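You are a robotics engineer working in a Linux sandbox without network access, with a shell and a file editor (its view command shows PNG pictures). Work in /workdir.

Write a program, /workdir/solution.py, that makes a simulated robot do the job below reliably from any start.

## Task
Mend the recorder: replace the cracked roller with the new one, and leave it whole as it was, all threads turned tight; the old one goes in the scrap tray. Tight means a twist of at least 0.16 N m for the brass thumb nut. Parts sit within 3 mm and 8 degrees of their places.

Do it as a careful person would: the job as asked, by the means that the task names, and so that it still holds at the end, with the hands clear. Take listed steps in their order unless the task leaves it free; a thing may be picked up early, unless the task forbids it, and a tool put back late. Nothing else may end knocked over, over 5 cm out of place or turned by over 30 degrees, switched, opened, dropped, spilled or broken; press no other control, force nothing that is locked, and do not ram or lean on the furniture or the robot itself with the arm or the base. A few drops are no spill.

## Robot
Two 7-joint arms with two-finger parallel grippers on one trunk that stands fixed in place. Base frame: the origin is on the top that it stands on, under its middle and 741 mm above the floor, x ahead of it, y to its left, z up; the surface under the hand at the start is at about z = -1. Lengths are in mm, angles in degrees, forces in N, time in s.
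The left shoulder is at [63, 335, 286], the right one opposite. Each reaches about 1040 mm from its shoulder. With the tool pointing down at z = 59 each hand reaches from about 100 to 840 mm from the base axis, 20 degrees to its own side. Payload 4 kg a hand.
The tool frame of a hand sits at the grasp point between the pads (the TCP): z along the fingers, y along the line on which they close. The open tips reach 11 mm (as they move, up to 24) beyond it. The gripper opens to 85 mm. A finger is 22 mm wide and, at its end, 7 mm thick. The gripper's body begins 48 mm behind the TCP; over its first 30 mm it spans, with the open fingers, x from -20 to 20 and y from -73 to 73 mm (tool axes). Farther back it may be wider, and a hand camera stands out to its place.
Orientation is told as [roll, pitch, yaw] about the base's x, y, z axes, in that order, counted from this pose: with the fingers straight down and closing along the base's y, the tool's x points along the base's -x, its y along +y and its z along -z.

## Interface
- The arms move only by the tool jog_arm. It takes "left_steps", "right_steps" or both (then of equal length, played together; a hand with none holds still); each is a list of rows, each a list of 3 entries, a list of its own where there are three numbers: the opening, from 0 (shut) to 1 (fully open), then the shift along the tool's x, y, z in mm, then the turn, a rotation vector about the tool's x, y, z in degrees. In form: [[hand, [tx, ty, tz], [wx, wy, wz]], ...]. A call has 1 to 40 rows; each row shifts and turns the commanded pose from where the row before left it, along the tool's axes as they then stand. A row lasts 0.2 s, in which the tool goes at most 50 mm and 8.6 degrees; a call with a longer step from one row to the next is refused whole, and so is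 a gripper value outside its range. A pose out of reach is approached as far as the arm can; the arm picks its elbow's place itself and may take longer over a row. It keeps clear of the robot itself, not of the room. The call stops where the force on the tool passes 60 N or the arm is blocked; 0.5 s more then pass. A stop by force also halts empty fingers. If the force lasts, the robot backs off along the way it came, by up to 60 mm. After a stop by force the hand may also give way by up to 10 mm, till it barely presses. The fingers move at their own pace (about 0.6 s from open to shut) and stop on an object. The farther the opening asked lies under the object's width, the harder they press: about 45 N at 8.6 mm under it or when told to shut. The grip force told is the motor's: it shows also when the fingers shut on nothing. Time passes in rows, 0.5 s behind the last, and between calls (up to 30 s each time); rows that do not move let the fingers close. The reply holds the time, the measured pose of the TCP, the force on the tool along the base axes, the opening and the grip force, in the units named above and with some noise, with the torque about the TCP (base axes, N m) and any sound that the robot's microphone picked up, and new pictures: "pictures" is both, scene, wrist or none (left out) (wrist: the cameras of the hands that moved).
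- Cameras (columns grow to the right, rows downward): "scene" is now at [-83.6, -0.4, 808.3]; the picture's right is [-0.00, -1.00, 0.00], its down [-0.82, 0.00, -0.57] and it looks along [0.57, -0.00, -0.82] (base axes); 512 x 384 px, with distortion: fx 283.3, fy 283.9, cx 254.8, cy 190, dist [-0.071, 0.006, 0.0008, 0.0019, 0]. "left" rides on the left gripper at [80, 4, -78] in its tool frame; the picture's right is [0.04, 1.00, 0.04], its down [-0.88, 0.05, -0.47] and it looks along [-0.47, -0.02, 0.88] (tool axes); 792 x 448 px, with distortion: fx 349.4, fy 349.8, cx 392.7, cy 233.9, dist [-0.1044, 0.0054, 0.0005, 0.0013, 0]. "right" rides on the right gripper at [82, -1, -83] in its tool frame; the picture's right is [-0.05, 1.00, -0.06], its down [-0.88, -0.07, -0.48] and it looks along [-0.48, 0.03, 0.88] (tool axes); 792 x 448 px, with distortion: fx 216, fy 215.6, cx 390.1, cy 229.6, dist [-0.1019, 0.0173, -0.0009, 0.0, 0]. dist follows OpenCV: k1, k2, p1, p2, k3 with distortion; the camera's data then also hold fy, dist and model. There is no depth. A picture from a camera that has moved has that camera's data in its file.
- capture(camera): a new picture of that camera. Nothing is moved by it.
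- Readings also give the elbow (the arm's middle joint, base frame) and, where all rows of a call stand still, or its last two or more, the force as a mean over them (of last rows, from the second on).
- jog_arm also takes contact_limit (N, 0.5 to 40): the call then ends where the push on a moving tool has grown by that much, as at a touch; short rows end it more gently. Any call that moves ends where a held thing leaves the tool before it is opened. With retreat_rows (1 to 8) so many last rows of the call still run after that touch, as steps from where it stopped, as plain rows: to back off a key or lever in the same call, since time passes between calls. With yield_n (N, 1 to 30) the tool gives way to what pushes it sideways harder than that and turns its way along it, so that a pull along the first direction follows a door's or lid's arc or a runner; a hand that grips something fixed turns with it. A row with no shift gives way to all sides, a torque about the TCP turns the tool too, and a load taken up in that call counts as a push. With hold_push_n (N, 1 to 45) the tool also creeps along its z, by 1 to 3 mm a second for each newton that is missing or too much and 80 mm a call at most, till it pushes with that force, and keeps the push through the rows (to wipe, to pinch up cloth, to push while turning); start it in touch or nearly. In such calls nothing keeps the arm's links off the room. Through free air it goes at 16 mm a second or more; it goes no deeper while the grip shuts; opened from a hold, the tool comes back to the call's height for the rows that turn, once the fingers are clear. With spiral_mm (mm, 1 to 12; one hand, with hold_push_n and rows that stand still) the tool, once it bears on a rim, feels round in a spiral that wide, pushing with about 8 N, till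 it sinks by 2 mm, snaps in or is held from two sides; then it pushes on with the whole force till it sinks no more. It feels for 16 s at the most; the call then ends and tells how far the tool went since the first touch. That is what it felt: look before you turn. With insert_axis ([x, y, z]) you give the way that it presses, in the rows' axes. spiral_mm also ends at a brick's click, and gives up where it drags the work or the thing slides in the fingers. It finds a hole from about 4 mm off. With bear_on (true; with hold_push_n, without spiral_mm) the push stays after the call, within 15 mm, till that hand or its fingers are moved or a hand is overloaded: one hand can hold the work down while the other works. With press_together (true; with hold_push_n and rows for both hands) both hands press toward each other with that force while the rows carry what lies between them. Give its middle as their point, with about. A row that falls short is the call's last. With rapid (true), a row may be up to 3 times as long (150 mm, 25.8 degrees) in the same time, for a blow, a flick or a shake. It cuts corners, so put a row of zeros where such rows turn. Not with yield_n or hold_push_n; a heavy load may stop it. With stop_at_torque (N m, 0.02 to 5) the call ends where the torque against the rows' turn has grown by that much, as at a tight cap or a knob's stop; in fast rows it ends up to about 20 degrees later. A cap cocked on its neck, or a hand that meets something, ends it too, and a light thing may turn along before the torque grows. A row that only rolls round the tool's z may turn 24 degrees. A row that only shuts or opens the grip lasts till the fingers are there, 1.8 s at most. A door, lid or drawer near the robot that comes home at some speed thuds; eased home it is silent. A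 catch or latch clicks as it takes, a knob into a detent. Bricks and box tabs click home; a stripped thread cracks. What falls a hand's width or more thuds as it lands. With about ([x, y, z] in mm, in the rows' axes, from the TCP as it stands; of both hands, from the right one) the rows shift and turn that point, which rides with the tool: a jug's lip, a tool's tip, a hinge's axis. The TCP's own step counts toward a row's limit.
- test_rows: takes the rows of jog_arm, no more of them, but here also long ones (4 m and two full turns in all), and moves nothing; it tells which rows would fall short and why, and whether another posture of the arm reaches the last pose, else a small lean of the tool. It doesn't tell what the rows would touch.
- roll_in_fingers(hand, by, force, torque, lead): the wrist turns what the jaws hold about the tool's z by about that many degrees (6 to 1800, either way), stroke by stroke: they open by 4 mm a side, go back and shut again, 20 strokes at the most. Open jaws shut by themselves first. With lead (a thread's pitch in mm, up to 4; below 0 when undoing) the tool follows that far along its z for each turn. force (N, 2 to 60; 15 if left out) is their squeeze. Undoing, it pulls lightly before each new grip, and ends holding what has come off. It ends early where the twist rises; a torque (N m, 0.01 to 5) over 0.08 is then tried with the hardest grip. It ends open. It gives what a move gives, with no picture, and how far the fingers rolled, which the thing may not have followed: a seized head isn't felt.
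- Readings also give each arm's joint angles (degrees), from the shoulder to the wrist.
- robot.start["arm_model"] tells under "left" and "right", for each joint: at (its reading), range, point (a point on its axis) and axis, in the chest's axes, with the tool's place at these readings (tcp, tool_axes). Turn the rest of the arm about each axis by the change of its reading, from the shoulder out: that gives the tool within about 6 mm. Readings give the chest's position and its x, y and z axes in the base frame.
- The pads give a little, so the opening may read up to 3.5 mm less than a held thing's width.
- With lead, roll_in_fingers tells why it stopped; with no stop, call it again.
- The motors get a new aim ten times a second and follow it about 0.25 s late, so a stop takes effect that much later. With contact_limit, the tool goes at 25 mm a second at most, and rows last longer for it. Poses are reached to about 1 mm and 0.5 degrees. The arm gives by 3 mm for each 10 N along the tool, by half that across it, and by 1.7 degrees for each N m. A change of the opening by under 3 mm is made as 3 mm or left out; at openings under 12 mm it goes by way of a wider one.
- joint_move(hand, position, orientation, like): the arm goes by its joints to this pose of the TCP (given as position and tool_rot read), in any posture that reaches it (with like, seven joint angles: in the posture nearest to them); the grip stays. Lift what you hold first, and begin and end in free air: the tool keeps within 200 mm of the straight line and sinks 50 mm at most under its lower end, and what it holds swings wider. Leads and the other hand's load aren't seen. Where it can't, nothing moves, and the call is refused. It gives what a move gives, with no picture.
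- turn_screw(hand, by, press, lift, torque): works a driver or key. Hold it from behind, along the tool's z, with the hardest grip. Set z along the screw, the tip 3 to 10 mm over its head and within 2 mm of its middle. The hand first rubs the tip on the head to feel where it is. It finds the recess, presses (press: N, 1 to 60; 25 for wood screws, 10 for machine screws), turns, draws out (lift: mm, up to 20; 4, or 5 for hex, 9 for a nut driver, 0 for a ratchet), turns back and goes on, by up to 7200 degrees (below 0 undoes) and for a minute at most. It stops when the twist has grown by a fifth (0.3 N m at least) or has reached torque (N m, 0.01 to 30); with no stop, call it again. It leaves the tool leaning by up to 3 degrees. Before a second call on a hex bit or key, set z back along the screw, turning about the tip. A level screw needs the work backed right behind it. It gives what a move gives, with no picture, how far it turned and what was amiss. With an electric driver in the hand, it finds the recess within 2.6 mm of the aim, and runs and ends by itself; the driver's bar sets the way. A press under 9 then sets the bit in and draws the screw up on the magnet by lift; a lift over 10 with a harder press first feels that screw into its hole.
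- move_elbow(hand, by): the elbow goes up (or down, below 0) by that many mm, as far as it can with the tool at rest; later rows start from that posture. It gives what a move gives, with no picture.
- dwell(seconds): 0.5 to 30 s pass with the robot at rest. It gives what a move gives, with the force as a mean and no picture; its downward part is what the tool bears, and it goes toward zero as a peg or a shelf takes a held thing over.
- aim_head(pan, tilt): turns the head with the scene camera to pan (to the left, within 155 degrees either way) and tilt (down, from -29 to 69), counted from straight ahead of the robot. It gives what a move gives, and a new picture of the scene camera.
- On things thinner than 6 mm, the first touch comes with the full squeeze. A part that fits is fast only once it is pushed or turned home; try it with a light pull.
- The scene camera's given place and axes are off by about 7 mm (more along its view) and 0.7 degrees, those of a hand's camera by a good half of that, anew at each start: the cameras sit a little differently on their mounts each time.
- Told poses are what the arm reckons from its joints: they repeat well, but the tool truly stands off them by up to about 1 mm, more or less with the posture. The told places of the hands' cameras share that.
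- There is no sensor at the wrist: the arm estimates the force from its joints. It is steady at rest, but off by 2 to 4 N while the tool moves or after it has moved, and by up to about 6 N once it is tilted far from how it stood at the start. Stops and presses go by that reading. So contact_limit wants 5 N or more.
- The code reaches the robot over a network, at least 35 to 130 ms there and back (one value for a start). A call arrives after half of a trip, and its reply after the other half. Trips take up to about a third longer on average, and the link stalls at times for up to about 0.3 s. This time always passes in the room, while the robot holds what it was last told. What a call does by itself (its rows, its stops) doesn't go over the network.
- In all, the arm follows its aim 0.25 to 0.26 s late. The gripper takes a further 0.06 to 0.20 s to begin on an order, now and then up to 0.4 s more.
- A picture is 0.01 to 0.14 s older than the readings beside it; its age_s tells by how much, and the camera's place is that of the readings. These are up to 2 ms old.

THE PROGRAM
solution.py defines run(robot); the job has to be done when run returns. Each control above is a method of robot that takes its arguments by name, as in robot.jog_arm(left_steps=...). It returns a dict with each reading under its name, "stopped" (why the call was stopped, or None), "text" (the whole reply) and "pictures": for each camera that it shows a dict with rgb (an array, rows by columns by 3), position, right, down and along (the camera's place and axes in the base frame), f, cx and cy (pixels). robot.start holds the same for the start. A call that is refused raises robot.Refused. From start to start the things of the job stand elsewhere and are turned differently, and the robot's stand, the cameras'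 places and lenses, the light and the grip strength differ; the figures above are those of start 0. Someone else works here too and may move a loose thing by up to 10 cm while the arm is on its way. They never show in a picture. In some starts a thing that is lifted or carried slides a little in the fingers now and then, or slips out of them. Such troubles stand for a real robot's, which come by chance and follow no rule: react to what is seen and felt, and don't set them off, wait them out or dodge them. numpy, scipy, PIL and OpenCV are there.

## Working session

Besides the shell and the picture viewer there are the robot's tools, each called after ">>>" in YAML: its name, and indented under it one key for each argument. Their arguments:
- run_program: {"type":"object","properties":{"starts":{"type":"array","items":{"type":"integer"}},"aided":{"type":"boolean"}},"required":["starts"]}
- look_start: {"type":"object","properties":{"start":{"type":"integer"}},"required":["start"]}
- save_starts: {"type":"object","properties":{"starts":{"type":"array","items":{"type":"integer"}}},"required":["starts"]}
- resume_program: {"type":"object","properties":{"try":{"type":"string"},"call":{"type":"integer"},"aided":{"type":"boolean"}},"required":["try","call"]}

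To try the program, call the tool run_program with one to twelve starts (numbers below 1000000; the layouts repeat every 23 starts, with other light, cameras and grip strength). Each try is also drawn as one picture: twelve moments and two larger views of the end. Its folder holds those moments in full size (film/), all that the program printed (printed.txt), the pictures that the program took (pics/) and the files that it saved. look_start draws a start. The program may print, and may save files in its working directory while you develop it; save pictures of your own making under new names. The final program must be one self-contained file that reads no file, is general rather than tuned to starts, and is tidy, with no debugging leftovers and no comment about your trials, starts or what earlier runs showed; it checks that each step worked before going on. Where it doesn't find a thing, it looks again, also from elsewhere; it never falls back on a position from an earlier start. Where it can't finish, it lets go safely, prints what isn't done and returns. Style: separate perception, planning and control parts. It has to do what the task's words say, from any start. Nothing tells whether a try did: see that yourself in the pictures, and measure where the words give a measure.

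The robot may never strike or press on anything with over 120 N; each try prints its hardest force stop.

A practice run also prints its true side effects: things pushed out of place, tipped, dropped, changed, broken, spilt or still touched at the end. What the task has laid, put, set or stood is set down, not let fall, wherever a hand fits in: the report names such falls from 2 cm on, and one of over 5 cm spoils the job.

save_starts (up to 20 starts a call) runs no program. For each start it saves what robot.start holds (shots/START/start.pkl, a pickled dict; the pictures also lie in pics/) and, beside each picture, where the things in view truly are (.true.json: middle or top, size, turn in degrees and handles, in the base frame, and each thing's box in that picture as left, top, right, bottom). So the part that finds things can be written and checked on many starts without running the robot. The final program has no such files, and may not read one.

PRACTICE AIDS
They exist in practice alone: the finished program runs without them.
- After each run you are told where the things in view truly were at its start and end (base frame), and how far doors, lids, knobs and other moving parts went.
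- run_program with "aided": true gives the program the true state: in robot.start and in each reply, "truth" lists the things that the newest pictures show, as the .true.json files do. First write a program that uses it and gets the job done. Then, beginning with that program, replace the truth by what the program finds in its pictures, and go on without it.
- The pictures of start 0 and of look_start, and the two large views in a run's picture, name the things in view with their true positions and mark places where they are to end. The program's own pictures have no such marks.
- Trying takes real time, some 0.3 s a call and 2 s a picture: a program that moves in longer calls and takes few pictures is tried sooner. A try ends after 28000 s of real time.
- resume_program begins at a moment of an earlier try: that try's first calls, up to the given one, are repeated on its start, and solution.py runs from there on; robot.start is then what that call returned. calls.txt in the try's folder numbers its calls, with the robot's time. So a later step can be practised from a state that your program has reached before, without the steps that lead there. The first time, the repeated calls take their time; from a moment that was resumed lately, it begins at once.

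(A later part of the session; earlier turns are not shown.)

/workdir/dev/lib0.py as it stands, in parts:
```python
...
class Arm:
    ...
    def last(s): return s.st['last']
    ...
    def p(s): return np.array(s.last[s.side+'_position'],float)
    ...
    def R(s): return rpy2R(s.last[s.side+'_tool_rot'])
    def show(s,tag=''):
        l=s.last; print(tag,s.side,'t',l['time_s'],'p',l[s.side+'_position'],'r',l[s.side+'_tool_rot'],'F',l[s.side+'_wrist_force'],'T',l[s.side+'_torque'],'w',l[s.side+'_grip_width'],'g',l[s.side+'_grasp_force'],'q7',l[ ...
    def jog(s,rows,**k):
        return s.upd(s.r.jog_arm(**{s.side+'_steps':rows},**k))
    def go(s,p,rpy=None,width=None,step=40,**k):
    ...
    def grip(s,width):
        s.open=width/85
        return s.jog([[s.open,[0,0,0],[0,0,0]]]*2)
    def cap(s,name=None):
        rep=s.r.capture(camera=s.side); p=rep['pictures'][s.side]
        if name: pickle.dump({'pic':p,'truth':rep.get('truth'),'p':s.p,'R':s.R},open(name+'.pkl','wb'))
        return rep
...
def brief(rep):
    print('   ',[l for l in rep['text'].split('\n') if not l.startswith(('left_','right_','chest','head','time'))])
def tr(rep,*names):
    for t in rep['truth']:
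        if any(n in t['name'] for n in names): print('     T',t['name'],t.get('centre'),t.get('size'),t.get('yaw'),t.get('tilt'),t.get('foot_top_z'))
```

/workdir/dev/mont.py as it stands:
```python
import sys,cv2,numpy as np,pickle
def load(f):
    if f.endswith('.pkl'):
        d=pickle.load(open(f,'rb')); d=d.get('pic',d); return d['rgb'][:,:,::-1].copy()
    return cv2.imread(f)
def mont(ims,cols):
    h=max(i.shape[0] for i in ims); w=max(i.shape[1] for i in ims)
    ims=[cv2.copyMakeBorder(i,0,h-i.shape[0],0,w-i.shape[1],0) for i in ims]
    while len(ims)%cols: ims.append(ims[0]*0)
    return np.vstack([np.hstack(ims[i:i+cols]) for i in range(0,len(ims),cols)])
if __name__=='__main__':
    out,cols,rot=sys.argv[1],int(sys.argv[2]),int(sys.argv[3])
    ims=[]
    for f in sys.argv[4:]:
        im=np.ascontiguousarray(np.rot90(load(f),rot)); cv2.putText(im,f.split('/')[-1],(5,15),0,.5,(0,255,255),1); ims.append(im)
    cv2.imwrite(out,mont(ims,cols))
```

>>> resume_program:
  try: "runs/020_start0"
  call: 239
  aided: true

```text
start 0: the program ran to its end; ended at 663 s after 65 calls; force stops 0; side effects: reel cap is still touched; picture: runs/021_start0/film.png
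truly, at the start (base frame, mm): new roller middle [497.0, -197.0, 16.0], turned -45.0 degrees; head cover middle [579.0, -16.0, 100.0], turned 97.0 degrees; brass thumb nut middle [586.0, -68.0, 126.0], turned 97.0 degrees; brass thumb nut middle [573.0, 36.0, 126.0], turned 97.0 degrees; reel scrap top [483.0, -296.0, 14.0], turned 156.0 degrees; recorder leaflet middle [209.0, -10.0, 124.0], turned 92.0 degrees; reel tape recorder middle [522.0, -23.0, 70.0], turned 97.0 degrees; scrap tray middle [483.0, -296.0, 21.0], turned 156.0 degrees; tour t-shirt middle [275.0, -465.0, 34.0], its own corners (two of the hem, then the upper outer ends) [[255.0, -403.0, 0.0], [298.0, -457.0, 0.0], [255.0, -569.0, 0.0], [234.0, -485.0, 0.0]], the middle of its top edge [251.0, -478.0, 75.0], 17% lying open; recorder project board middle [535.0, 1.0, 11.0], turned 85.0 degrees
truly, at the end (base frame, mm): new roller middle [579.0, 0.0, 91.0], turned 76.0 degrees; roller spacer middle [580.0, 0.0, 100.0], turned 99.0 degrees; head cover middle [592.0, 240.0, 30.0], turned 97.0 degrees; roller cap middle [580.0, -2.0, 114.0], turned 133.0 degrees; brass thumb nut middle [442.0, 197.0, 16.0], turned -30.0 degrees; brass thumb nut middle [481.0, 198.0, 16.0], turned 0.0 degrees; cracked roller middle [483.0, 280.0, 16.0], turned 60.0 degrees; reel scrap top [483.0, -296.0, 14.0], turned 156.0 degrees; reel tape recorder middle [522.0, -24.0, 70.0], turned 97.0 degrees; recorder project board middle [535.0, 0.0, 11.0], turned 85.0 degrees; tour t-shirt middle [275.0, -465.0, 34.0], its own corners (two of the hem, then the upper outer ends) [[255.0, -403.0, 0.0], [298.0, -457.0, 0.0], [255.0, -569.0, 0.0], [234.0, -485.0, 0.0]], the middle of its top edge [251.0, -478.0, 75.0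], 17% lying open; scrap tray middle [483.0, -296.0, 21.0], turned 156.0 degrees; recorder leaflet middle [209.0, -10.0, 124.0], turned 92.0 degrees
3.2] F [-0.3, 0.4, 2.4] T [0.22, 0.0, 0.13] w 18.5 g 44.6 q7 -66.2 
    ["left joints allow a turn about the tool's z of: [270.0, -130.0]"]
push left t 654.4 p [579.2, -1.4, 136.9] r [-0.2, 0.1, -143.2] F [-0.8, 0.7, 4.5] T [0.22, 0.02, 0.13] w 18.5 g 44.6 q7 -66.2 
    ["left joints allow a turn about the tool's z of: [270.0, -130.0]"]
push left t 655.2 p [579.2, -1.4, 136.9] r [-0.1, 0.0, -143.2] F [-0.9, -0.1, 5.5] T [0.19, 0.02, 0.12] w 18.5 g 44.4 q7 -66.1 
    ["left joints allow a turn about the tool's z of: [270.0, -130.0]"]
push left t 656.0 p [579.5, -1.5, 136.9] r [-0.2, 0.1, -143.2] F [-1.6, 1.0, 7.3] T [0.26, -0.03, 0.12] w 18.5 g 45.6 q7 -66.2 
    ["left joints allow a turn about the tool's z of: [270.0, -130.0]"]
push left t 656.8 p [579.5, -1.5, 137.0] r [-0.1, 0.0, -143.2] F [-1.9, 0.4, 8.5] T [0.23, -0.04, 0.12] w 18.5 g 44.4 q7 -66.1 
    ["left joints allow a turn about the tool's z of: [270.0, -130.0]"]
push left t 657.6 p [579.7, -1.5, 137.0] r [-0.1, 0.1, -143.2] F [-2.2, 0.5, 9.8] T [0.25, -0.01, 0.12] w 18.5 g 45.3 q7 -66.1 
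    ["left joints allow a turn about the tool's z of: [270.0, -130.0]"]
push left t 658.4 p [579.7, -1.5, 137.0] r [0.1, 0.2, -143.2] F [-1.0, 0.4, 10.7] T [0.25, -0.03, 0.12] w 18.5 g 44.9 q7 -66.2 
    ["left joints allow a turn about the tool's z of: [270.0, -130.0]"]
push left t 659.2 p [579.7, -1.5, 137.0] r [0.1, 0.2, -143.2] F [-1.4, 0.5, 12.1] T [0.29, -0.02, 0.12] w 18.5 g 44.7 q7 -66.2 
    ["left joints allow a turn about the tool's z of: [270.0, -130.0]"]
push left t 660.0 p [579.7, -1.5, 137.0] r [0.1, 0.2, -143.2] F [-2.0, 1.0, 13.4] T [0.28, -0.01, 0.12] w 18.5 g 44.9 q7 -66.2 
    ["left joints allow a turn about the tool's z of: [270.0, -130.0]"]
push left t 660.8 p [579.7, -1.5, 137.0] r [0.1, 0.2, -143.2] F [-2.5, 1.3, 15.0] T [0.28, 0.0, 0.12] w 18.5 g 44.6 q7 -66.2 
    ["left joints allow a turn about the tool's z of: [270.0, -130.0]"]
push left t 661.6 p [579.7, -1.5, 137.0] r [0.1, 0.2, -143.2] F [-2.9, 1.7, 16.3] T [0.28, 0.03, 0.12] w 18.5 g 44.6 q7 -66.2 
    ["left joints allow a turn about the tool's z of: [270.0, -130.0]"]
push left t 662.5 p [579.8, -1.6, 137.0] r [0.1, 0.2, -143.2] F [-3.2, 1.8, 17.6] T [0.29, 0.03, 0.13] w 18.5 g 44.8 q7 -66.2 
     T new roller [579.0, 0.0, 91.0] [22.0, 22.0, 11.0] 76.0 0 [85.0, 96.0]
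     T roller spacer [580.0, 0.0, 100.0] [15.0, 14.0, 7.0] 99.0 0 [96.0, 104.0]
     T roller cap [580.0, -2.0, 114.0] [19.0, 19.0, 10.0] 133.0 0 [109.0, 119.0]
```

```bash
cd /workdir && grep -v 'joints allow a turn about the tool.s z of: \[[-0-9., ]*\]"\]$' runs/021_start0/printed.txt | head -50; grep -i -E 'spiral|felt|sank' runs/021_start0/printed.txt; python dev/mont.py tmp/m.png 2 0 runs/021_start0/{n0,n1,n3,n5,s1,c1}.pkl
```

```text
     T new roller [498.0, -197.0, 16.0] [22.0, 22.0, 11.0] -45.0 0 [10.0, 21.0]
     T scrap tray [483.0, -296.0, 21.0] [93.0, 80.0, 21.0] 156.0 0 [10.0, 31.0]
     T new roller [498.0, -197.0, 16.0] [22.0, 22.0, 11.0] -45.0 0 [10.0, 21.0]
 left t 590.0 p [497.6, -197.6, 59.7] r [-0.1, 0.3, 96.9] F [-0.9, -0.5, 1.2] T [0.16, -0.08, 0.03] w 33.9 g 0.1 q7 27.4 
     T new roller [498.0, -197.0, 16.0] [22.0, 22.0, 11.0] -45.0 0 [10.0, 21.0]
 left t 592.6 p [496.5, -197.2, 37.0] r [-0.1, -0.2, 96.9] F [0.1, -0.1, 1.4] T [-0.05, -0.07, 0.1] w 33.9 g 0.1 q7 27.1 
gripped left t 594.1 p [496.4, -197.0, 36.9] r [0.0, 0.3, 96.9] F [-0.6, 0.0, 1.3] T [-0.11, 0.0, 0.03] w 22.1 g 14.6 q7 27.1 
     T new roller [497.0, -198.0, 159.0] [22.0, 22.0, 11.0] -45.0 0 [153.0, 165.0]
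 left t 602.2 p [578.7, 0.5, 142.8] r [0.1, 0.3, -142.9] F [-0.4, 1.2, 0.4] T [-0.3, 0.02, -0.02] w 22.1 g 15.7 q7 -67.0 
     T new roller [579.0, 0.0, 122.0] [22.0, 22.0, 11.0] 76.0 0 [116.0, 127.0]
    ["left joints allow a turn about the tool's z of: [270.0, -130.0]", "stopped in row 34 (left hand): the force on the tool changed by as much as was asked; the commanded pose now lies on the row's line, as far along as the tool got"]
down left t 610.1 p [579.2, 0.6, 111.8] r [0.0, 0.3, -142.9] F [0.0, 0.1, 1.9] T [0.0, 0.09, 0.18] w 22.1 g 15.4 q7 -66.8 stopped in row 34 (left hand): the force on the tool changed by as muc
     T new roller [579.0, 0.0, 91.0] [22.0, 22.0, 11.0] 76.0 0 [85.0, 96.0]
     T new roller [579.0, 0.0, 91.0] [22.0, 22.0, 11.0] 76.0 0 [85.0, 96.0]
spacer left t 619.1 p [440.6, 238.4, 36.9] r [0.0, 0.3, 180.0] F [0.0, 0.2, 0.4] T [-0.12, 0.05, 0.03] w 14.8 g 17.6 q7 -15.7 
 left t 625.7 p [580.8, 1.4, 142.4] r [0.0, -0.1, -143.3] F [-0.8, -0.7, 1.2] T [0.1, -0.15, 0.07] w 14.8 g 18.0 q7 -66.0 
     T roller spacer [582.0, 2.0, 120.0] [15.0, 14.0, 7.0] 98.0 0 [116.0, 123.0]
    ["left joints allow a turn about the tool's z of: [270.0, -130.0]", "stopped in row 12 (left hand): the force on the tool changed by as much as was asked; the commanded pose now lies on the row's line, as far along as the tool got"]
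down left t 628.9 p [580.6, 1.3, 135.9] r [-0.1, -0.1, -143.3] F [0.3, -0.4, 2.0] T [0.12, 0.18, 0.08] w 14.8 g 18.2 q7 -66.0 stopped in row 12 (left hand): the force on the tool changed by as muc
     T roller spacer [582.0, 2.0, 113.0] [15.0, 14.0, 7.0] 98.0 0 [109.0, 117.0]
    ["left joints allow a turn about the tool's z of: [270.0, -130.0]", 'the left tool went since the first touch: [-2.8, -0.9, -13.2]', 'stopped in row 5 (left hand): it sank and bears again, or is held from two sides; the commanded pose is now the measured one']
spiral left t 633.7 p [578.2, 0.3, 122.8] r [0.7, 0.4, -143.3] F [-0.1, -0.2, 2.1] T [-0.05, 0.12, 0.08] w 14.8 g 17.3 q7 -66.1 stopped in row 5 (left hand): it sank and bears again, or is held from
     T roller spacer [579.0, 0.0, 100.0] [15.0, 14.0, 7.0] 99.0 1 [96.0, 104.0]
     T roller spacer [580.0, 1.0, 100.0] [15.0, 14.0, 7.0] 99.0 0 [96.0, 104.0]
cap left t 642.3 p [482.0, 241.6, 37.8] r [0.0, 0.0, -180.0] F [-0.3, 0.4, 0.2] T [-0.14, 0.02, 0.09] w 18.5 g 44.3 q7 -13.5 
 left t 649.6 p [578.8, -1.4, 141.1] r [-0.2, 0.0, -143.2] F [1.0, 0.0, 1.4] T [0.01, 0.31, 0.02] w 18.5 g 45.2 q7 -66.3 
     T roller cap [579.0, -1.0, 118.0] [19.0, 19.0, 10.0] 133.0 0 [113.0, 123.0]
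    ["left joints allow a turn about the tool's z of: [270.0, -130.0]", "stopped in row 12 (left hand): the force on the tool changed by as much as was asked; the commanded pose now lies on the row's line, as far along as the tool got"]
down left t 652.7 p [579.7, -1.2, 137.1] r [-0.3, 0.0, -143.2] F [-0.6, 0.4, 1.5] T [0.02, 0.02, 0.08] w 18.5 g 44.2 q7 -66.2 stopped in row 12 (left hand): the force on the tool changed by as muc
     T roller cap [580.0, -1.0, 114.0] [19.0, 19.0, 10.0] 133.0 0 [109.0, 119.0]
push left t 653.6 p [579.0, -1.3, 136.9] r [-0.2, 0.1, -143.2] F [-0.3, 0.4, 2.4] T [0.22, 0.0, 0.13] w 18.5 g 44.6 q7 -66.2 
push left t 654.4 p [579.2, -1.4, 136.9] r [-0.2, 0.1, -143.2] F [-0.8, 0.7, 4.5] T [0.22, 0.02, 0.13] w 18.5 g 44.6 q7 -66.2 
push left t 655.2 p [579.2, -1.4, 136.9] r [-0.1, 0.0, -143.2] F [-0.9, -0.1, 5.5] T [0.19, 0.02, 0.12] w 18.5 g 44.4 q7 -66.1 
push left t 656.0 p [579.5, -1.5, 136.9] r [-0.2, 0.1, -143.2] F [-1.6, 1.0, 7.3] T [0.26, -0.03, 0.12] w 18.5 g 45.6 q7 -66.2 
push left t 656.8 p [579.5, -1.5, 137.0] r [-0.1, 0.0, -143.2] F [-1.9, 0.4, 8.5] T [0.23, -0.04, 0.12] w 18.5 g 44.4 q7 -66.1 
push left t 657.6 p [579.7, -1.5, 137.0] r [-0.1, 0.1, -143.2] F [-2.2, 0.5, 9.8] T [0.25, -0.01, 0.12] w 18.5 g 45.3 q7 -66.1 
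push left t 658.4 p [579.7, -1.5, 137.0] r [0.1, 0.2, -143.2] F [-1.0, 0.4, 10.7] T [0.25, -0.03, 0.12] w 18.5 g 44.9 q7 -66.2 
push left t 659.2 p [579.7, -1.5, 137.0] r [0.1, 0.2, -143.2] F [-1.4, 0.5, 12.1] T [0.29, -0.02, 0.12] w 18.5 g 44.7 q7 -66.2 
push left t 660.0 p [579.7, -1.5, 137.0] r [0.1, 0.2, -143.2] F [-2.0, 1.0, 13.4] T [0.28, -0.01, 0.12] w 18.5 g 44.9 q7 -66.2 
push left t 660.8 p [579.7, -1.5, 137.0] r [0.1, 0.2, -143.2] F [-2.5, 1.3, 15.0] T [0.28, 0.0, 0.12] w 18.5 g 44.6 q7 -66.2 
push left t 661.6 p [579.7, -1.5, 137.0] r [0.1, 0.2, -143.2] F [-2.9, 1.7, 16.3] T [0.28, 0.03, 0.12] w 18.5 g 44.6 q7 -66.2 
push left t 662.5 p [579.8, -1.6, 137.0] r [0.1, 0.2, -143.2] F [-3.2, 1.8, 17.6] T [0.29, 0.03, 0.13] w 18.5 g 44.8 q7 -66.2 
     T new roller [579.0, 0.0, 91.0] [22.0, 22.0, 11.0] 76.0 0 [85.0, 96.0]
     T roller spacer [580.0, 0.0, 100.0] [15.0, 14.0, 7.0] 99.0 0 [96.0, 104.0]
     T roller cap [580.0, -2.0, 114.0] [19.0, 19.0, 10.0] 133.0 0 [109.0, 119.0]
    ["left joints allow a turn about the tool's z of: [270.0, -130.0]", 'the left tool went since the first touch: [-2.8, -0.9, -13.2]', 'stopped in row 5 (left hand): it sank and bears again, or is held from two sides; the commanded pose is now the measured one']
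spiral left t 633.7 p [578.2, 0.3, 122.8] r [0.7, 0.4, -143.3] F [-0.1, -0.2, 2.1] T [-0.05, 0.12, 0.08] w 14.8 g 17.3 q7 -66.1 stopped in row 5 (left hand): it sank and bears again, or is held from
```

View /workdir/tmp/m.png

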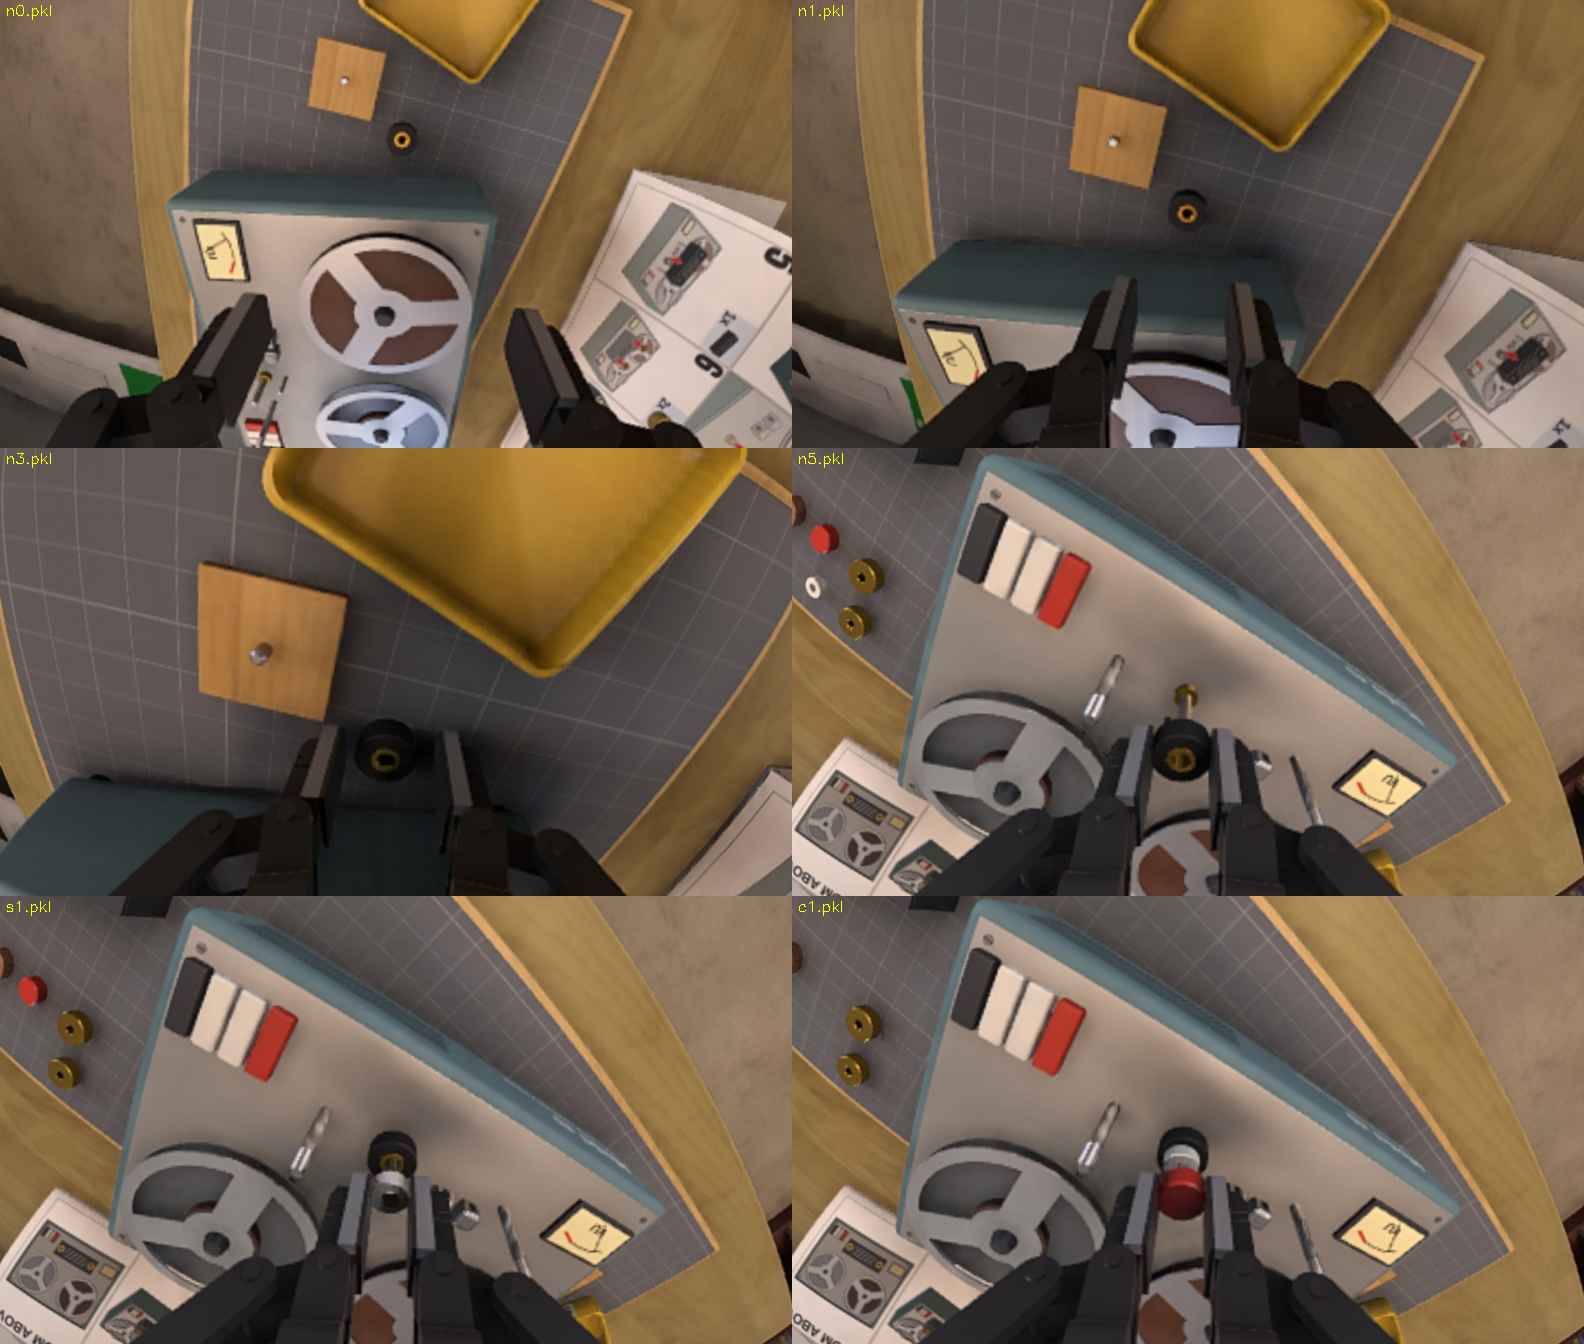

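```bash
cd /workdir && tail -3 runs/021_start0/calls.txt; cat dev/lib0.py > solution.py && cat >> solution.py <<'EOF'
def run(robot):
    st={'last':robot.start}
    L=Arm(robot,'left',st); Rr=Arm(robot,'right',st)
    Y=[0,0,217]; S=[579.3,0]; L.open=0
    Z=[[0,0,0],[0,0,0]]
    L.jog([[0,[0,0,-14],[0,0,0]]]); L.show('back')
    brief(L.jog([[L.open,*Z]]*5,hold_push_n=10,spiral_mm=3)); L.show('spiral'); tr(L.cap('c3'),'cap')
    for i in range(25):
        r=L.jog([[0,[0,0,1.5],[0,0,0]]]); L.show('push')
        if 'click' in r['text']: brief(r); break
    tr(L.cap('c4'),'cap','spacer','new')
    L.open=28/85
    L.jog([[0,[0,0,-1.5*(i+1)+5],[0,0,0]]]); L.show('back')
    L.grip(28); L.go([*S,190],Y); tr(L.cap('c5'),'cap','spacer','new')
    L.go([592,240,190],[0,0,97],width=65); L.go([592,240,100]); L.cap('v0'); L.go([592,240,52.5]); L.go([592,240,52.5],[0,0,97]); L.grip(40); L.show('cover')
    L.go([592,240,200]); C=[579.5,-16.5]
    L.go([*C,200]); L.go([*C,176],[0,0,97]); L.go([*C,176],[0,0,97]); tr(L.cap('v1'),'cover')
    brief(L.go([*C,118],step=1.5,contact_limit=6)); L.show('cover down'); tr(L.cap('v2'),'cover')
    if L.p[2]>126:
        brief(L.jog([[L.open,*Z]]*5,hold_push_n=6,spiral_mm=4)); L.show('spiral'); tr(L.cap('v3'),'cover')
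    if L.p[2]>126: return
    L.grip(60); L.go([*C,190]); tr(L.cap('v4'),'cover')
    N=[573,35.5]
    L.go([481,198,190],[0,0,180],width=32); L.go([481,198,37]); L.go([481,198,37],[0,0,180]); L.grip(18); L.show('nut'); L.go([481,198,190])
    L.go([*N,190],[0,0,280]); L.go([*N,161]); L.go([*N,161],[0,0,280]); tr(L.cap('t0'),'nut')
    brief(L.go([*N,146],step=0.7,contact_limit=6)); L.show('nut down'); tr(L.cap('t1'),'nut')
    brief(L.jog([[L.open,*Z]]*5,hold_push_n=6,spiral_mm=3)); L.show('spiral'); tr(L.cap('t2'),'nut')
EOF
```

```text
302 661.6 s jog_arm
303 662.5 s jog_arm
304 662.6 s capture
```

>>> resume_program:
  try: "runs/021_start0"
  call: 304
  aided: true

```text
start 0: the program ran to its end; ended at 758 s after 64 calls; force stops 0; side effects: reel nut is still touched; picture: runs/022_start0/film.png
truly, at the start (base frame, mm): new roller middle [497.0, -197.0, 16.0], turned -45.0 degrees; head cover middle [579.0, -16.0, 100.0], turned 97.0 degrees; brass thumb nut middle [586.0, -68.0, 126.0], turned 97.0 degrees; brass thumb nut middle [573.0, 36.0, 126.0], turned 97.0 degrees; reel scrap top [483.0, -296.0, 14.0], turned 156.0 degrees; recorder leaflet middle [209.0, -10.0, 124.0], turned 92.0 degrees; reel tape recorder middle [522.0, -23.0, 70.0], turned 97.0 degrees; scrap tray middle [483.0, -296.0, 21.0], turned 156.0 degrees; tour t-shirt middle [275.0, -465.0, 34.0], its own corners (two of the hem, then the upper outer ends) [[255.0, -403.0, 0.0], [298.0, -457.0, 0.0], [255.0, -569.0, 0.0], [234.0, -485.0, 0.0]], the middle of its top edge [251.0, -478.0, 75.0], 17% lying open; recorder project board middle [535.0, 1.0, 11.0], turned 85.0 degrees
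truly, at the end (base frame, mm): head cover middle [584.0, -22.0, 100.0], turned 97.0 degrees; brass thumb nut middle [446.0, 194.0, 16.0], turned -30.0 degrees; brass thumb nut middle [568.0, 42.0, 126.0], turned 100.0 degrees; cracked roller middle [488.0, 277.0, 16.0], turned 60.0 degrees; reel scrap top [486.0, -299.0, 14.0], turned 156.0 degrees; reel tape recorder middle [527.0, -27.0, 70.0], turned 97.0 degrees; recorder project board middle [539.0, -3.0, 11.0], turned 85.0 degrees; tour t-shirt middle [275.0, -465.0, 34.0], its own corners (two of the hem, then the upper outer ends) [[255.0, -403.0, 0.0], [298.0, -457.0, 0.0], [255.0, -569.0, 0.0], [234.0, -485.0, 0.0]], the middle of its top edge [251.0, -478.0, 75.0], 17% lying open; recorder leaflet middle [209.0, -10.0, 124.0], turned 92.0 degrees; scrap tray middle [486.0, -299.0, 21.0], turned 156.0 degrees
 now lies on the row's line, as far along as the tool got"]
cover down left t 718.4 p [580.4, -16.2, 135.0] r [-0.2, 0.1, 96.8] F [-1.1, 0.2, 2.6] T [0.07, -0.06, 0.02] w 44.8 g 17.9 q7 40.4 stopped in row 32 (left hand): the force on the tool changed by as muc
     T head cover [581.0, -20.0, 112.0] [131.0, 45.0, 39.0] 97.0 0 [92.0, 132.0]
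    ["left joints allow a turn about the tool's z of: [150.0, -250.0]", 'the left tool went since the first touch: [2.5, -1.4, -12.3]', 'stopped in row 5 (left hand): it sank and bears again, or is held from two sides; the commanded pose is now the measured one']
spiral left t 724.5 p [583.1, -18.1, 122.8] r [-0.1, 0.3, 96.8] F [-0.4, 1.4, 1.5] T [-0.15, 0.15, 0.07] w 44.8 g 17.5 q7 40.5 stopped in row 5 (left hand): it sank and bears again, or is held from
     T head cover [584.0, -22.0, 100.0] [131.0, 45.0, 39.0] 97.0 0 [80.0, 120.0]
     T head cover [584.0, -22.0, 100.0] [131.0, 45.0, 39.0] 97.0 0 [80.0, 120.0]
nut left t 733.7 p [481.3, 197.9, 37.8] r [0.1, 0.0, -179.7] F [0.6, -0.8, 0.5] T [0.13, 0.13, 0.11] w 21.3 g 17.3 q7 -18.1 
     T brass thumb nut [446.0, 194.0, 16.0] [22.0, 21.0, 12.0] -30.0 0 [10.0, 22.0]
     T brass thumb nut [572.0, 39.0, 139.0] [22.0, 21.0, 12.0] 100.0 0 [133.0, 146.0]
    ["left joints allow a turn about the tool's z of: [340.0, -70.0]", "stopped in row 16 (left hand): the force on the tool changed by as much as was asked; the commanded pose now lies on the row's line, as far along as the tool got"]
nut down left t 745.9 p [573.7, 35.4, 153.9] r [0.2, 0.0, -79.9] F [-1.0, -1.4, 0.6] T [0.02, -0.17, 0.11] w 21.3 g 17.7 q7 -119.0 stopped in row 16 (left hand): the force on the tool changed by as muc
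     T brass thumb nut [446.0, 194.0, 16.0] [22.0, 21.0, 12.0] -30.0 0 [10.0, 22.0]
     T brass thumb nut [573.0, 39.0, 132.0] [22.0, 21.0, 12.0] 100.0 0 [126.0, 138.0]
    ["left joints allow a turn about the tool's z of: [340.0, -70.0]", 'the left tool went since the first touch: [-4.9, 3.2, -6.8]', 'stopped in row 5 (left hand): it sank and bears again, or is held from two sides; the commanded pose is now the measured one']
spiral left t 757.5 p [569.0, 38.4, 147.2] r [0.3, -0.2, -79.6] F [0.5, 0.3, 1.0] T [0.01, 0.18, 0.02] w 21.3 g 17.4 q7 -118.8 stopped in row 5 (left hand): it sank and bears again, or is held from
     T brass thumb nut [446.0, 194.0, 16.0] [22.0, 21.0, 12.0] -30.0 0 [10.0, 22.0]
     T brass thumb nut [568.0, 42.0, 126.0] [22.0, 21.0, 12.0] 100.0 0 [119.0, 132.0]
```

```bash
cd /workdir && cat runs/022_start0/printed.txt | head -50 | cut -c1-260;  python dev/mont.py tmp/m.png 2 0 runs/022_start0/{c4,c5,v0,v1,v4,t2}.pkl
```

```text
back left t 663.5 p [579.1, -0.6, 138.7] r [-0.2, 0.0, -143.2] F [-0.3, -0.1, 1.2] T [0.09, 0.01, -0.02] w 18.5 g 44.5 q7 -66.2 
    ["left joints allow a turn about the tool's z of: [270.0, -130.0]", 'the left tool went since the first touch: [-3.0, 0.8, -3.3]', 'stopped in row 5 (left hand): it sank and bears again, or is held from two sides; the commanded pose is now the measured one
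spiral left t 671.5 p [576.6, 0.5, 133.0] r [0.2, 0.3, -143.0] F [-3.9, 2.4, 4.5] T [-0.01, 0.18, -0.14] w 18.5 g 45.1 q7 -66.3 stopped in row 5 (left hand): it sank and bears again, or is held from
     T roller cap [577.0, 0.0, 110.0] [19.0, 19.0, 10.0] 133.0 0 [105.0, 115.0]
push left t 672.4 p [576.6, 0.5, 133.0] r [0.3, 0.4, -143.0] F [-3.7, 1.9, 5.6] T [-0.01, 0.18, -0.15] w 18.5 g 44.9 q7 -66.3 
push left t 673.2 p [576.6, 0.5, 132.9] r [0.4, 0.4, -143.0] F [-4.7, 2.5, 8.5] T [0.01, 0.21, -0.14] w 18.5 g 45.4 q7 -66.3 
push left t 674.0 p [576.7, 0.5, 132.9] r [0.4, 0.4, -143.0] F [-5.1, 2.9, 9.8] T [0.02, 0.22, -0.15] w 18.5 g 44.8 q7 -66.3 
push left t 674.8 p [576.7, 0.5, 132.9] r [0.4, 0.4, -143.0] F [-6.2, 3.5, 12.8] T [0.04, 0.24, -0.14] w 18.5 g 44.6 q7 -66.3 
push left t 675.6 p [576.7, 0.5, 132.9] r [0.4, 0.4, -143.0] F [-6.7, 3.7, 14.2] T [0.06, 0.25, -0.15] w 18.5 g 45.0 q7 -66.3 
push left t 676.4 p [576.7, 0.4, 132.8] r [0.4, 0.4, -143.0] F [-7.7, 4.5, 17.0] T [0.07, 0.28, -0.15] w 18.5 g 45.0 q7 -66.3 
push left t 677.2 p [576.7, 0.4, 132.8] r [0.5, 0.4, -143.0] F [-8.2, 4.8, 18.5] T [0.08, 0.3, -0.14] w 18.5 g 44.8 q7 -66.3 
push left t 678.1 p [576.8, 0.4, 132.8] r [0.5, 0.4, -143.0] F [-9.3, 5.5, 21.3] T [0.1, 0.32, -0.14] w 18.5 g 44.7 q7 -66.3 
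push left t 678.9 p [576.8, 0.4, 132.8] r [0.5, 0.4, -143.0] F [-9.8, 5.8, 22.9] T [0.12, 0.33, -0.13] w 18.5 g 44.7 q7 -66.3 
push left t 679.7 p [576.8, 0.4, 132.8] r [0.5, 0.4, -143.0] F [-10.8, 6.5, 25.7] T [0.12, 0.37, -0.14] w 18.5 g 44.9 q7 -66.3 
push left t 680.5 p [576.9, 0.3, 132.7] r [0.5, 0.5, -143.0] F [-11.4, 6.9, 27.1] T [0.13, 0.37, -0.14] w 18.5 g 44.4 q7 -66.3 
push left t 681.3 p [576.9, 0.3, 132.7] r [0.5, 0.5, -143.0] F [-12.5, 7.5, 30.0] T [0.16, 0.39, -0.13] w 18.5 g 44.6 q7 -66.3 
push left t 682.1 p [580.2, -1.3, 132.5] r [1.1, 0.7, -143.0] F [-8.0, 4.5, 29.6] T [-0.03, 0.24, -0.03] w 18.5 g 44.8 q7 -66.2 
push left t 682.9 p [580.2, -1.3, 132.4] r [1.1, 0.8, -143.0] F [-9.4, 5.9, 32.3] T [0.01, 0.28, -0.03] w 18.5 g 44.9 q7 -66.3 
push left t 683.7 p [580.2, -1.3, 132.4] r [1.1, 0.8, -143.0] F [-10.1, 6.5, 33.6] T [0.01, 0.28, -0.03] w 18.5 g 44.5 q7 -66.3 
push left t 684.5 p [580.1, -1.4, 131.4] r [1.1, 0.7, -143.0] F [-10.5, 6.7, 34.4] T [0.02, 0.4, 0.02] w 18.5 g 44.8 q7 -66.3 
push left t 685.3 p [580.2, -1.4, 131.4] r [1.1, 0.7, -143.0] F [-11.2, 7.2, 36.8] T [0.02, 0.4, 0.0] w 18.5 g 45.0 q7 -66.2 
push left t 686.1 p [580.2, -1.4, 131.3] r [1.1, 0.7, -143.0] F [-12.2, 8.0, 39.6] T [0.05, 0.44, 0.01] w 18.5 g 44.6 q7 -66.2 
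push left t 686.9 p [580.3, -1.5, 131.3] r [1.2, 0.7, -143.0] F [-12.7, 8.0, 40.7] T [0.07, 0.44, 0.02] w 18.5 g 44.3 q7 -66.2 
push left t 687.7 p [580.3, -1.5, 131.3] r [1.2, 0.8, -142.9] F [-13.9, 8.8, 43.8] T [0.07, 0.46, 0.03] w 18.5 g 45.1 q7 -66.3 
push left t 688.5 p [580.4, -1.5, 131.3] r [1.3, 0.8, -143.0] F [-13.8, 7.9, 44.6] T [0.07, 0.45, 0.04] w 18.5 g 44.7 q7 -66.2 
push left t 689.3 p [580.4, -1.6, 131.3] r [1.3, 0.9, -143.0] F [-14.9, 8.5, 47.3] T [0.13, 0.45, 0.0] w 18.5 g 44.9 q7 -66.2 
push left t 690.1 p [580.5, -1.6, 131.2] r [1.3, 0.8, -143.0] F [-15.5, 8.8, 49.2] T [0.14, 0.46, 0.04] w 18.5 g 45.0 q7 -66.2 
push left t 690.9 p [580.6, -1.6, 131.2] r [1.3, 0.9, -143.0] F [-16.7, 9.7, 52.3] T [0.16, 0.53, 0.03] w 18.5 g 44.7 q7 -66.3 
push left t 691.7 p [583.3, -3.1, 131.3] r [1.8, 1.0, -143.0] F [-10.5, 6.3, 50.7] T [0.11, 0.53, 0.04] w 18.5 g 44.8 q7 -66.2 
     T new roller [584.0, -3.0, 91.0] [22.0, 22.0, 11.0] 79.0 0 [85.0, 96.0]
     T roller spacer [584.0, -4.0, 100.0] [15.0, 14.0, 7.0] 102.0 0 [96.0, 104.0]
     T roller cap [584.0, -4.0, 109.0] [19.0, 19.0, 10.0] 133.0 1 [104.0, 114.0]
back left t 692.6 p [583.3, -3.1, 131.3] r [1.5, 1.0, -143.0] F [7.7, -4.1, 4.6] T [-0.27, 0.01, 0.06] w 18.5 g 45.0 q7 -66.3 
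     T new roller [584.0, -3.0, 91.0] [22.0, 22.0, 11.0] 79.0 0 [85.0, 96.0]
     T roller cap [584.0, -3.0, 109.0] [19.0, 19.0, 10.0] 134.0 0 [104.0, 114.0]
cover left t 704.1 p [591.6, 239.5, 52.7] r [-0.2, 0.0, 96.8] F [-0.9, -0.7, 0.4] T [-0.08, 0.05, 0.02] w 44.8 g 17.5 q7 59.3 
     T head cover [581.0, -20.0, 154.0] [131.0, 45.0, 39.0] 97.0 0 [134.0, 173.0]
    ["left joints allow a turn about the tool's z of: [150.0, -240.0]", "stopped in row 32 (left hand): the force on the tool changed by as much as was asked; the commanded pose now lies on the row's line, as far along as the tool got"]
cover down left t 718.4 p [580.4, -16.2, 135.0] r [-0.2, 0.1, 96.8] F [-1.1, 0.2, 2.6] T [0.07, -0.06, 0.02] w 44.8 g 17.9 q7 40.4 stopped in row 32 (left hand): the force on the tool changed by as muc
     T head cover [581.0, -20.0, 112.0] [131.0, 45.0, 39.0] 97.0 0 [92.0, 132.0]
    ["left joints allow a turn about the tool's z of: [150.0, -250.0]", 'the left tool went since the first touch: [2.5, -1.4, -12.3]', 'stopped in row 5 (left hand): it sank and bears again, or is held from two sides; the commanded pose is now the measured on
spiral left t 724.5 p [583.1, -18.1, 122.8] r [-0.1, 0.3, 96.8] F [-0.4, 1.4, 1.5] T [-0.15, 0.15, 0.07] w 44.8 g 17.5 q7 40.5 stopped in row 5 (left hand): it sank and bears again, or is held from
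     T head cover [584.0, -22.0, 100.0] [131.0, 45.0, 39.0] 97.0 0 [80.0, 120.0]
     T head cover [584.0, -22.0, 100.0] [131.0, 45.0, 39.0] 97.0 0 [80.0, 120.0]
nut left t 733.7 p [481.3, 197.9, 37.8] r [0.1, 0.0, -179.7] F [0.6, -0.8, 0.5] T [0.13, 0.13, 0.11] w 21.3 g 17.3 q7 -18.1 
     T brass thumb nut [446.0, 194.0, 16.0] [22.0, 21.0, 12.0] -30.0 0 [10.0, 22.0]
     T brass thumb nut [572.0, 39.0, 139.0] [22.0, 21.0, 12.0] 100.0 0 [133.0, 146.0]
    ["left joints allow a turn about the tool's z of: [340.0, -70.0]", "stopped in row 16 (left hand): the force on the tool changed by as much as was asked; the commanded pose now lies on the row's line, as far along as the tool got"]
nut down left t 745.9 p [573.7, 35.4, 153.9] r [0.2, 0.0, -79.9] F [-1.0, -1.4, 0.6] T [0.02, -0.17, 0.11] w 21.3 g 17.7 q7 -119.0 stopped in row 16 (left hand): the force on the tool changed by as muc
     T brass thumb nut [446.0, 194.0, 16.0] [22.0, 21.0, 12.0] -30.0 0 [10.0, 22.0]
```

View /workdir/tmp/m.png

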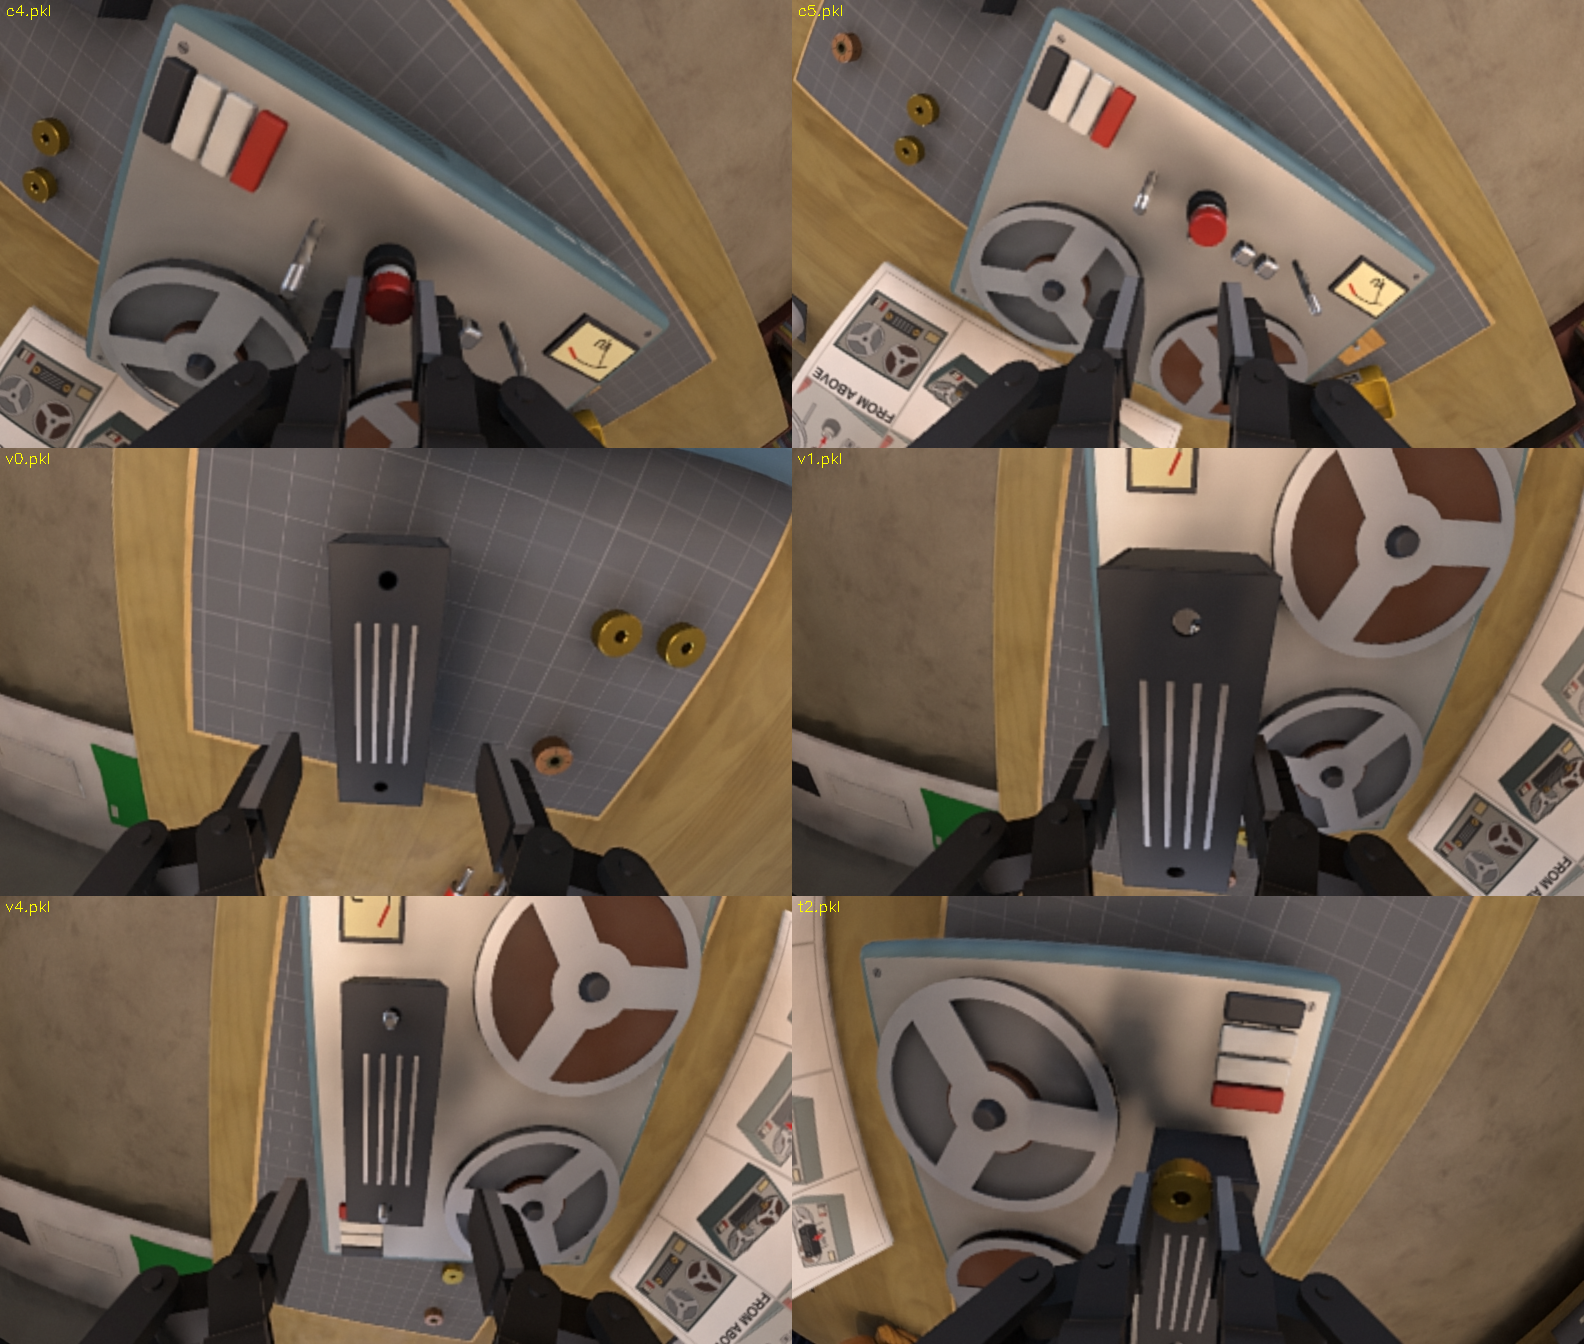

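```bash
cd /workdir && sed -n 2p runs/022_start0/printed.txt; grep -n -i heard runs/*/printed.txt | cut -c1-300 | head; grep -n . runs/021_start0/calls.txt | tail -22; cat dev/lib0.py > solution.py && cat >> solution.py <<'EOF'
def snd(r):
    for l in r['text'].split('\n'):
        if 'heard' in l or 'sound' in l: print('   SOUND',l)
def run(robot):
    st={'last':robot.start}
    L=Arm(robot,'left',st); Rr=Arm(robot,'right',st)
    Y=[0,0,217]; S=[579.3,0.3]; L.open=0
    Z=[[0,0,0],[0,0,0]]
    L.jog([[0,[0,0,-16],[0,0,0]]]); L.go([*S,140],Y); L.show('back'); tr(L.cap('c2'),'cap','spacer','new')
    snd(L.go([*S,128],Y,step=0.7,contact_limit=6)); L.show('down'); tr(L.cap('c3'),'cap','spacer','new')
    if L.p[2]>135:
        brief(L.jog([[L.open,*Z]]*5,hold_push_n=4,spiral_mm=2)); L.show('spiral'); tr(L.cap('c3'),'cap','spacer','new')
    tot=np.zeros(3)
    for i in range(12):
        F=np.array(L.last['left_wrist_force'])
        d=np.array([F[0]*0.4-1.2,F[1]*0.4+0.75,-4]); tot+=d
        r=L.jog([[0,(L.R.T@d/2).tolist(),[0,0,0]]]*2); L.show('push'); snd(r)
        if L.last['left_wrist_force'][2]>44: break
    tr(L.cap('c4'),'cap','spacer','new')
    L.jog([[0,(L.R.T@-tot/4).tolist(),[0,0,0]]]*4); L.show('back')
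    for i in range(4):
        snd(L.jog([[0,(L.R.T@[0.9,-0.6,3]).tolist(),[0,0,0]]])); L.show('pull')
    L.jog([[0,(L.R.T@[-3.6,2.4,-12]).tolist(),[0,0,0]]]); L.show('relaxed')
    L.grip(28); L.go([*S,190],Y); tr(L.cap('c5'),'cap','spacer','new','cover','nut')
EOF
```

```text
    ["left joints allow a turn about the tool's z of: [270.0, -130.0]", 'the left tool went since the first touch: [-3.0, 0.8, -3.3]', 'stopped in row 5 (left hand): it sank and bears again, or is held from two sides; the commanded pose is now the measured one']
runs/019_start0/printed.txt:31:    ["left joints allow a turn about the tool's z of: [160.0, -280.0]", 'heard: pop']
283:283 640.9 s capture
284:284 642.3 s jog_arm
285:285 644.5 s jog_arm
286:286 647.2 s jog_arm
287:287 648.0 s jog_arm
288:288 649.6 s jog_arm
289:289 649.7 s capture
290:290 652.7 s jog_arm
291:291 652.8 s capture
292:292 653.6 s jog_arm
293:293 654.4 s jog_arm
294:294 655.2 s jog_arm
295:295 656.0 s jog_arm
296:296 656.8 s jog_arm
297:297 657.6 s jog_arm
298:298 658.4 s jog_arm
299:299 659.2 s jog_arm
300:300 660.0 s jog_arm
301:301 660.8 s jog_arm
302:302 661.6 s jog_arm
303:303 662.5 s jog_arm
304:304 662.6 s capture
```

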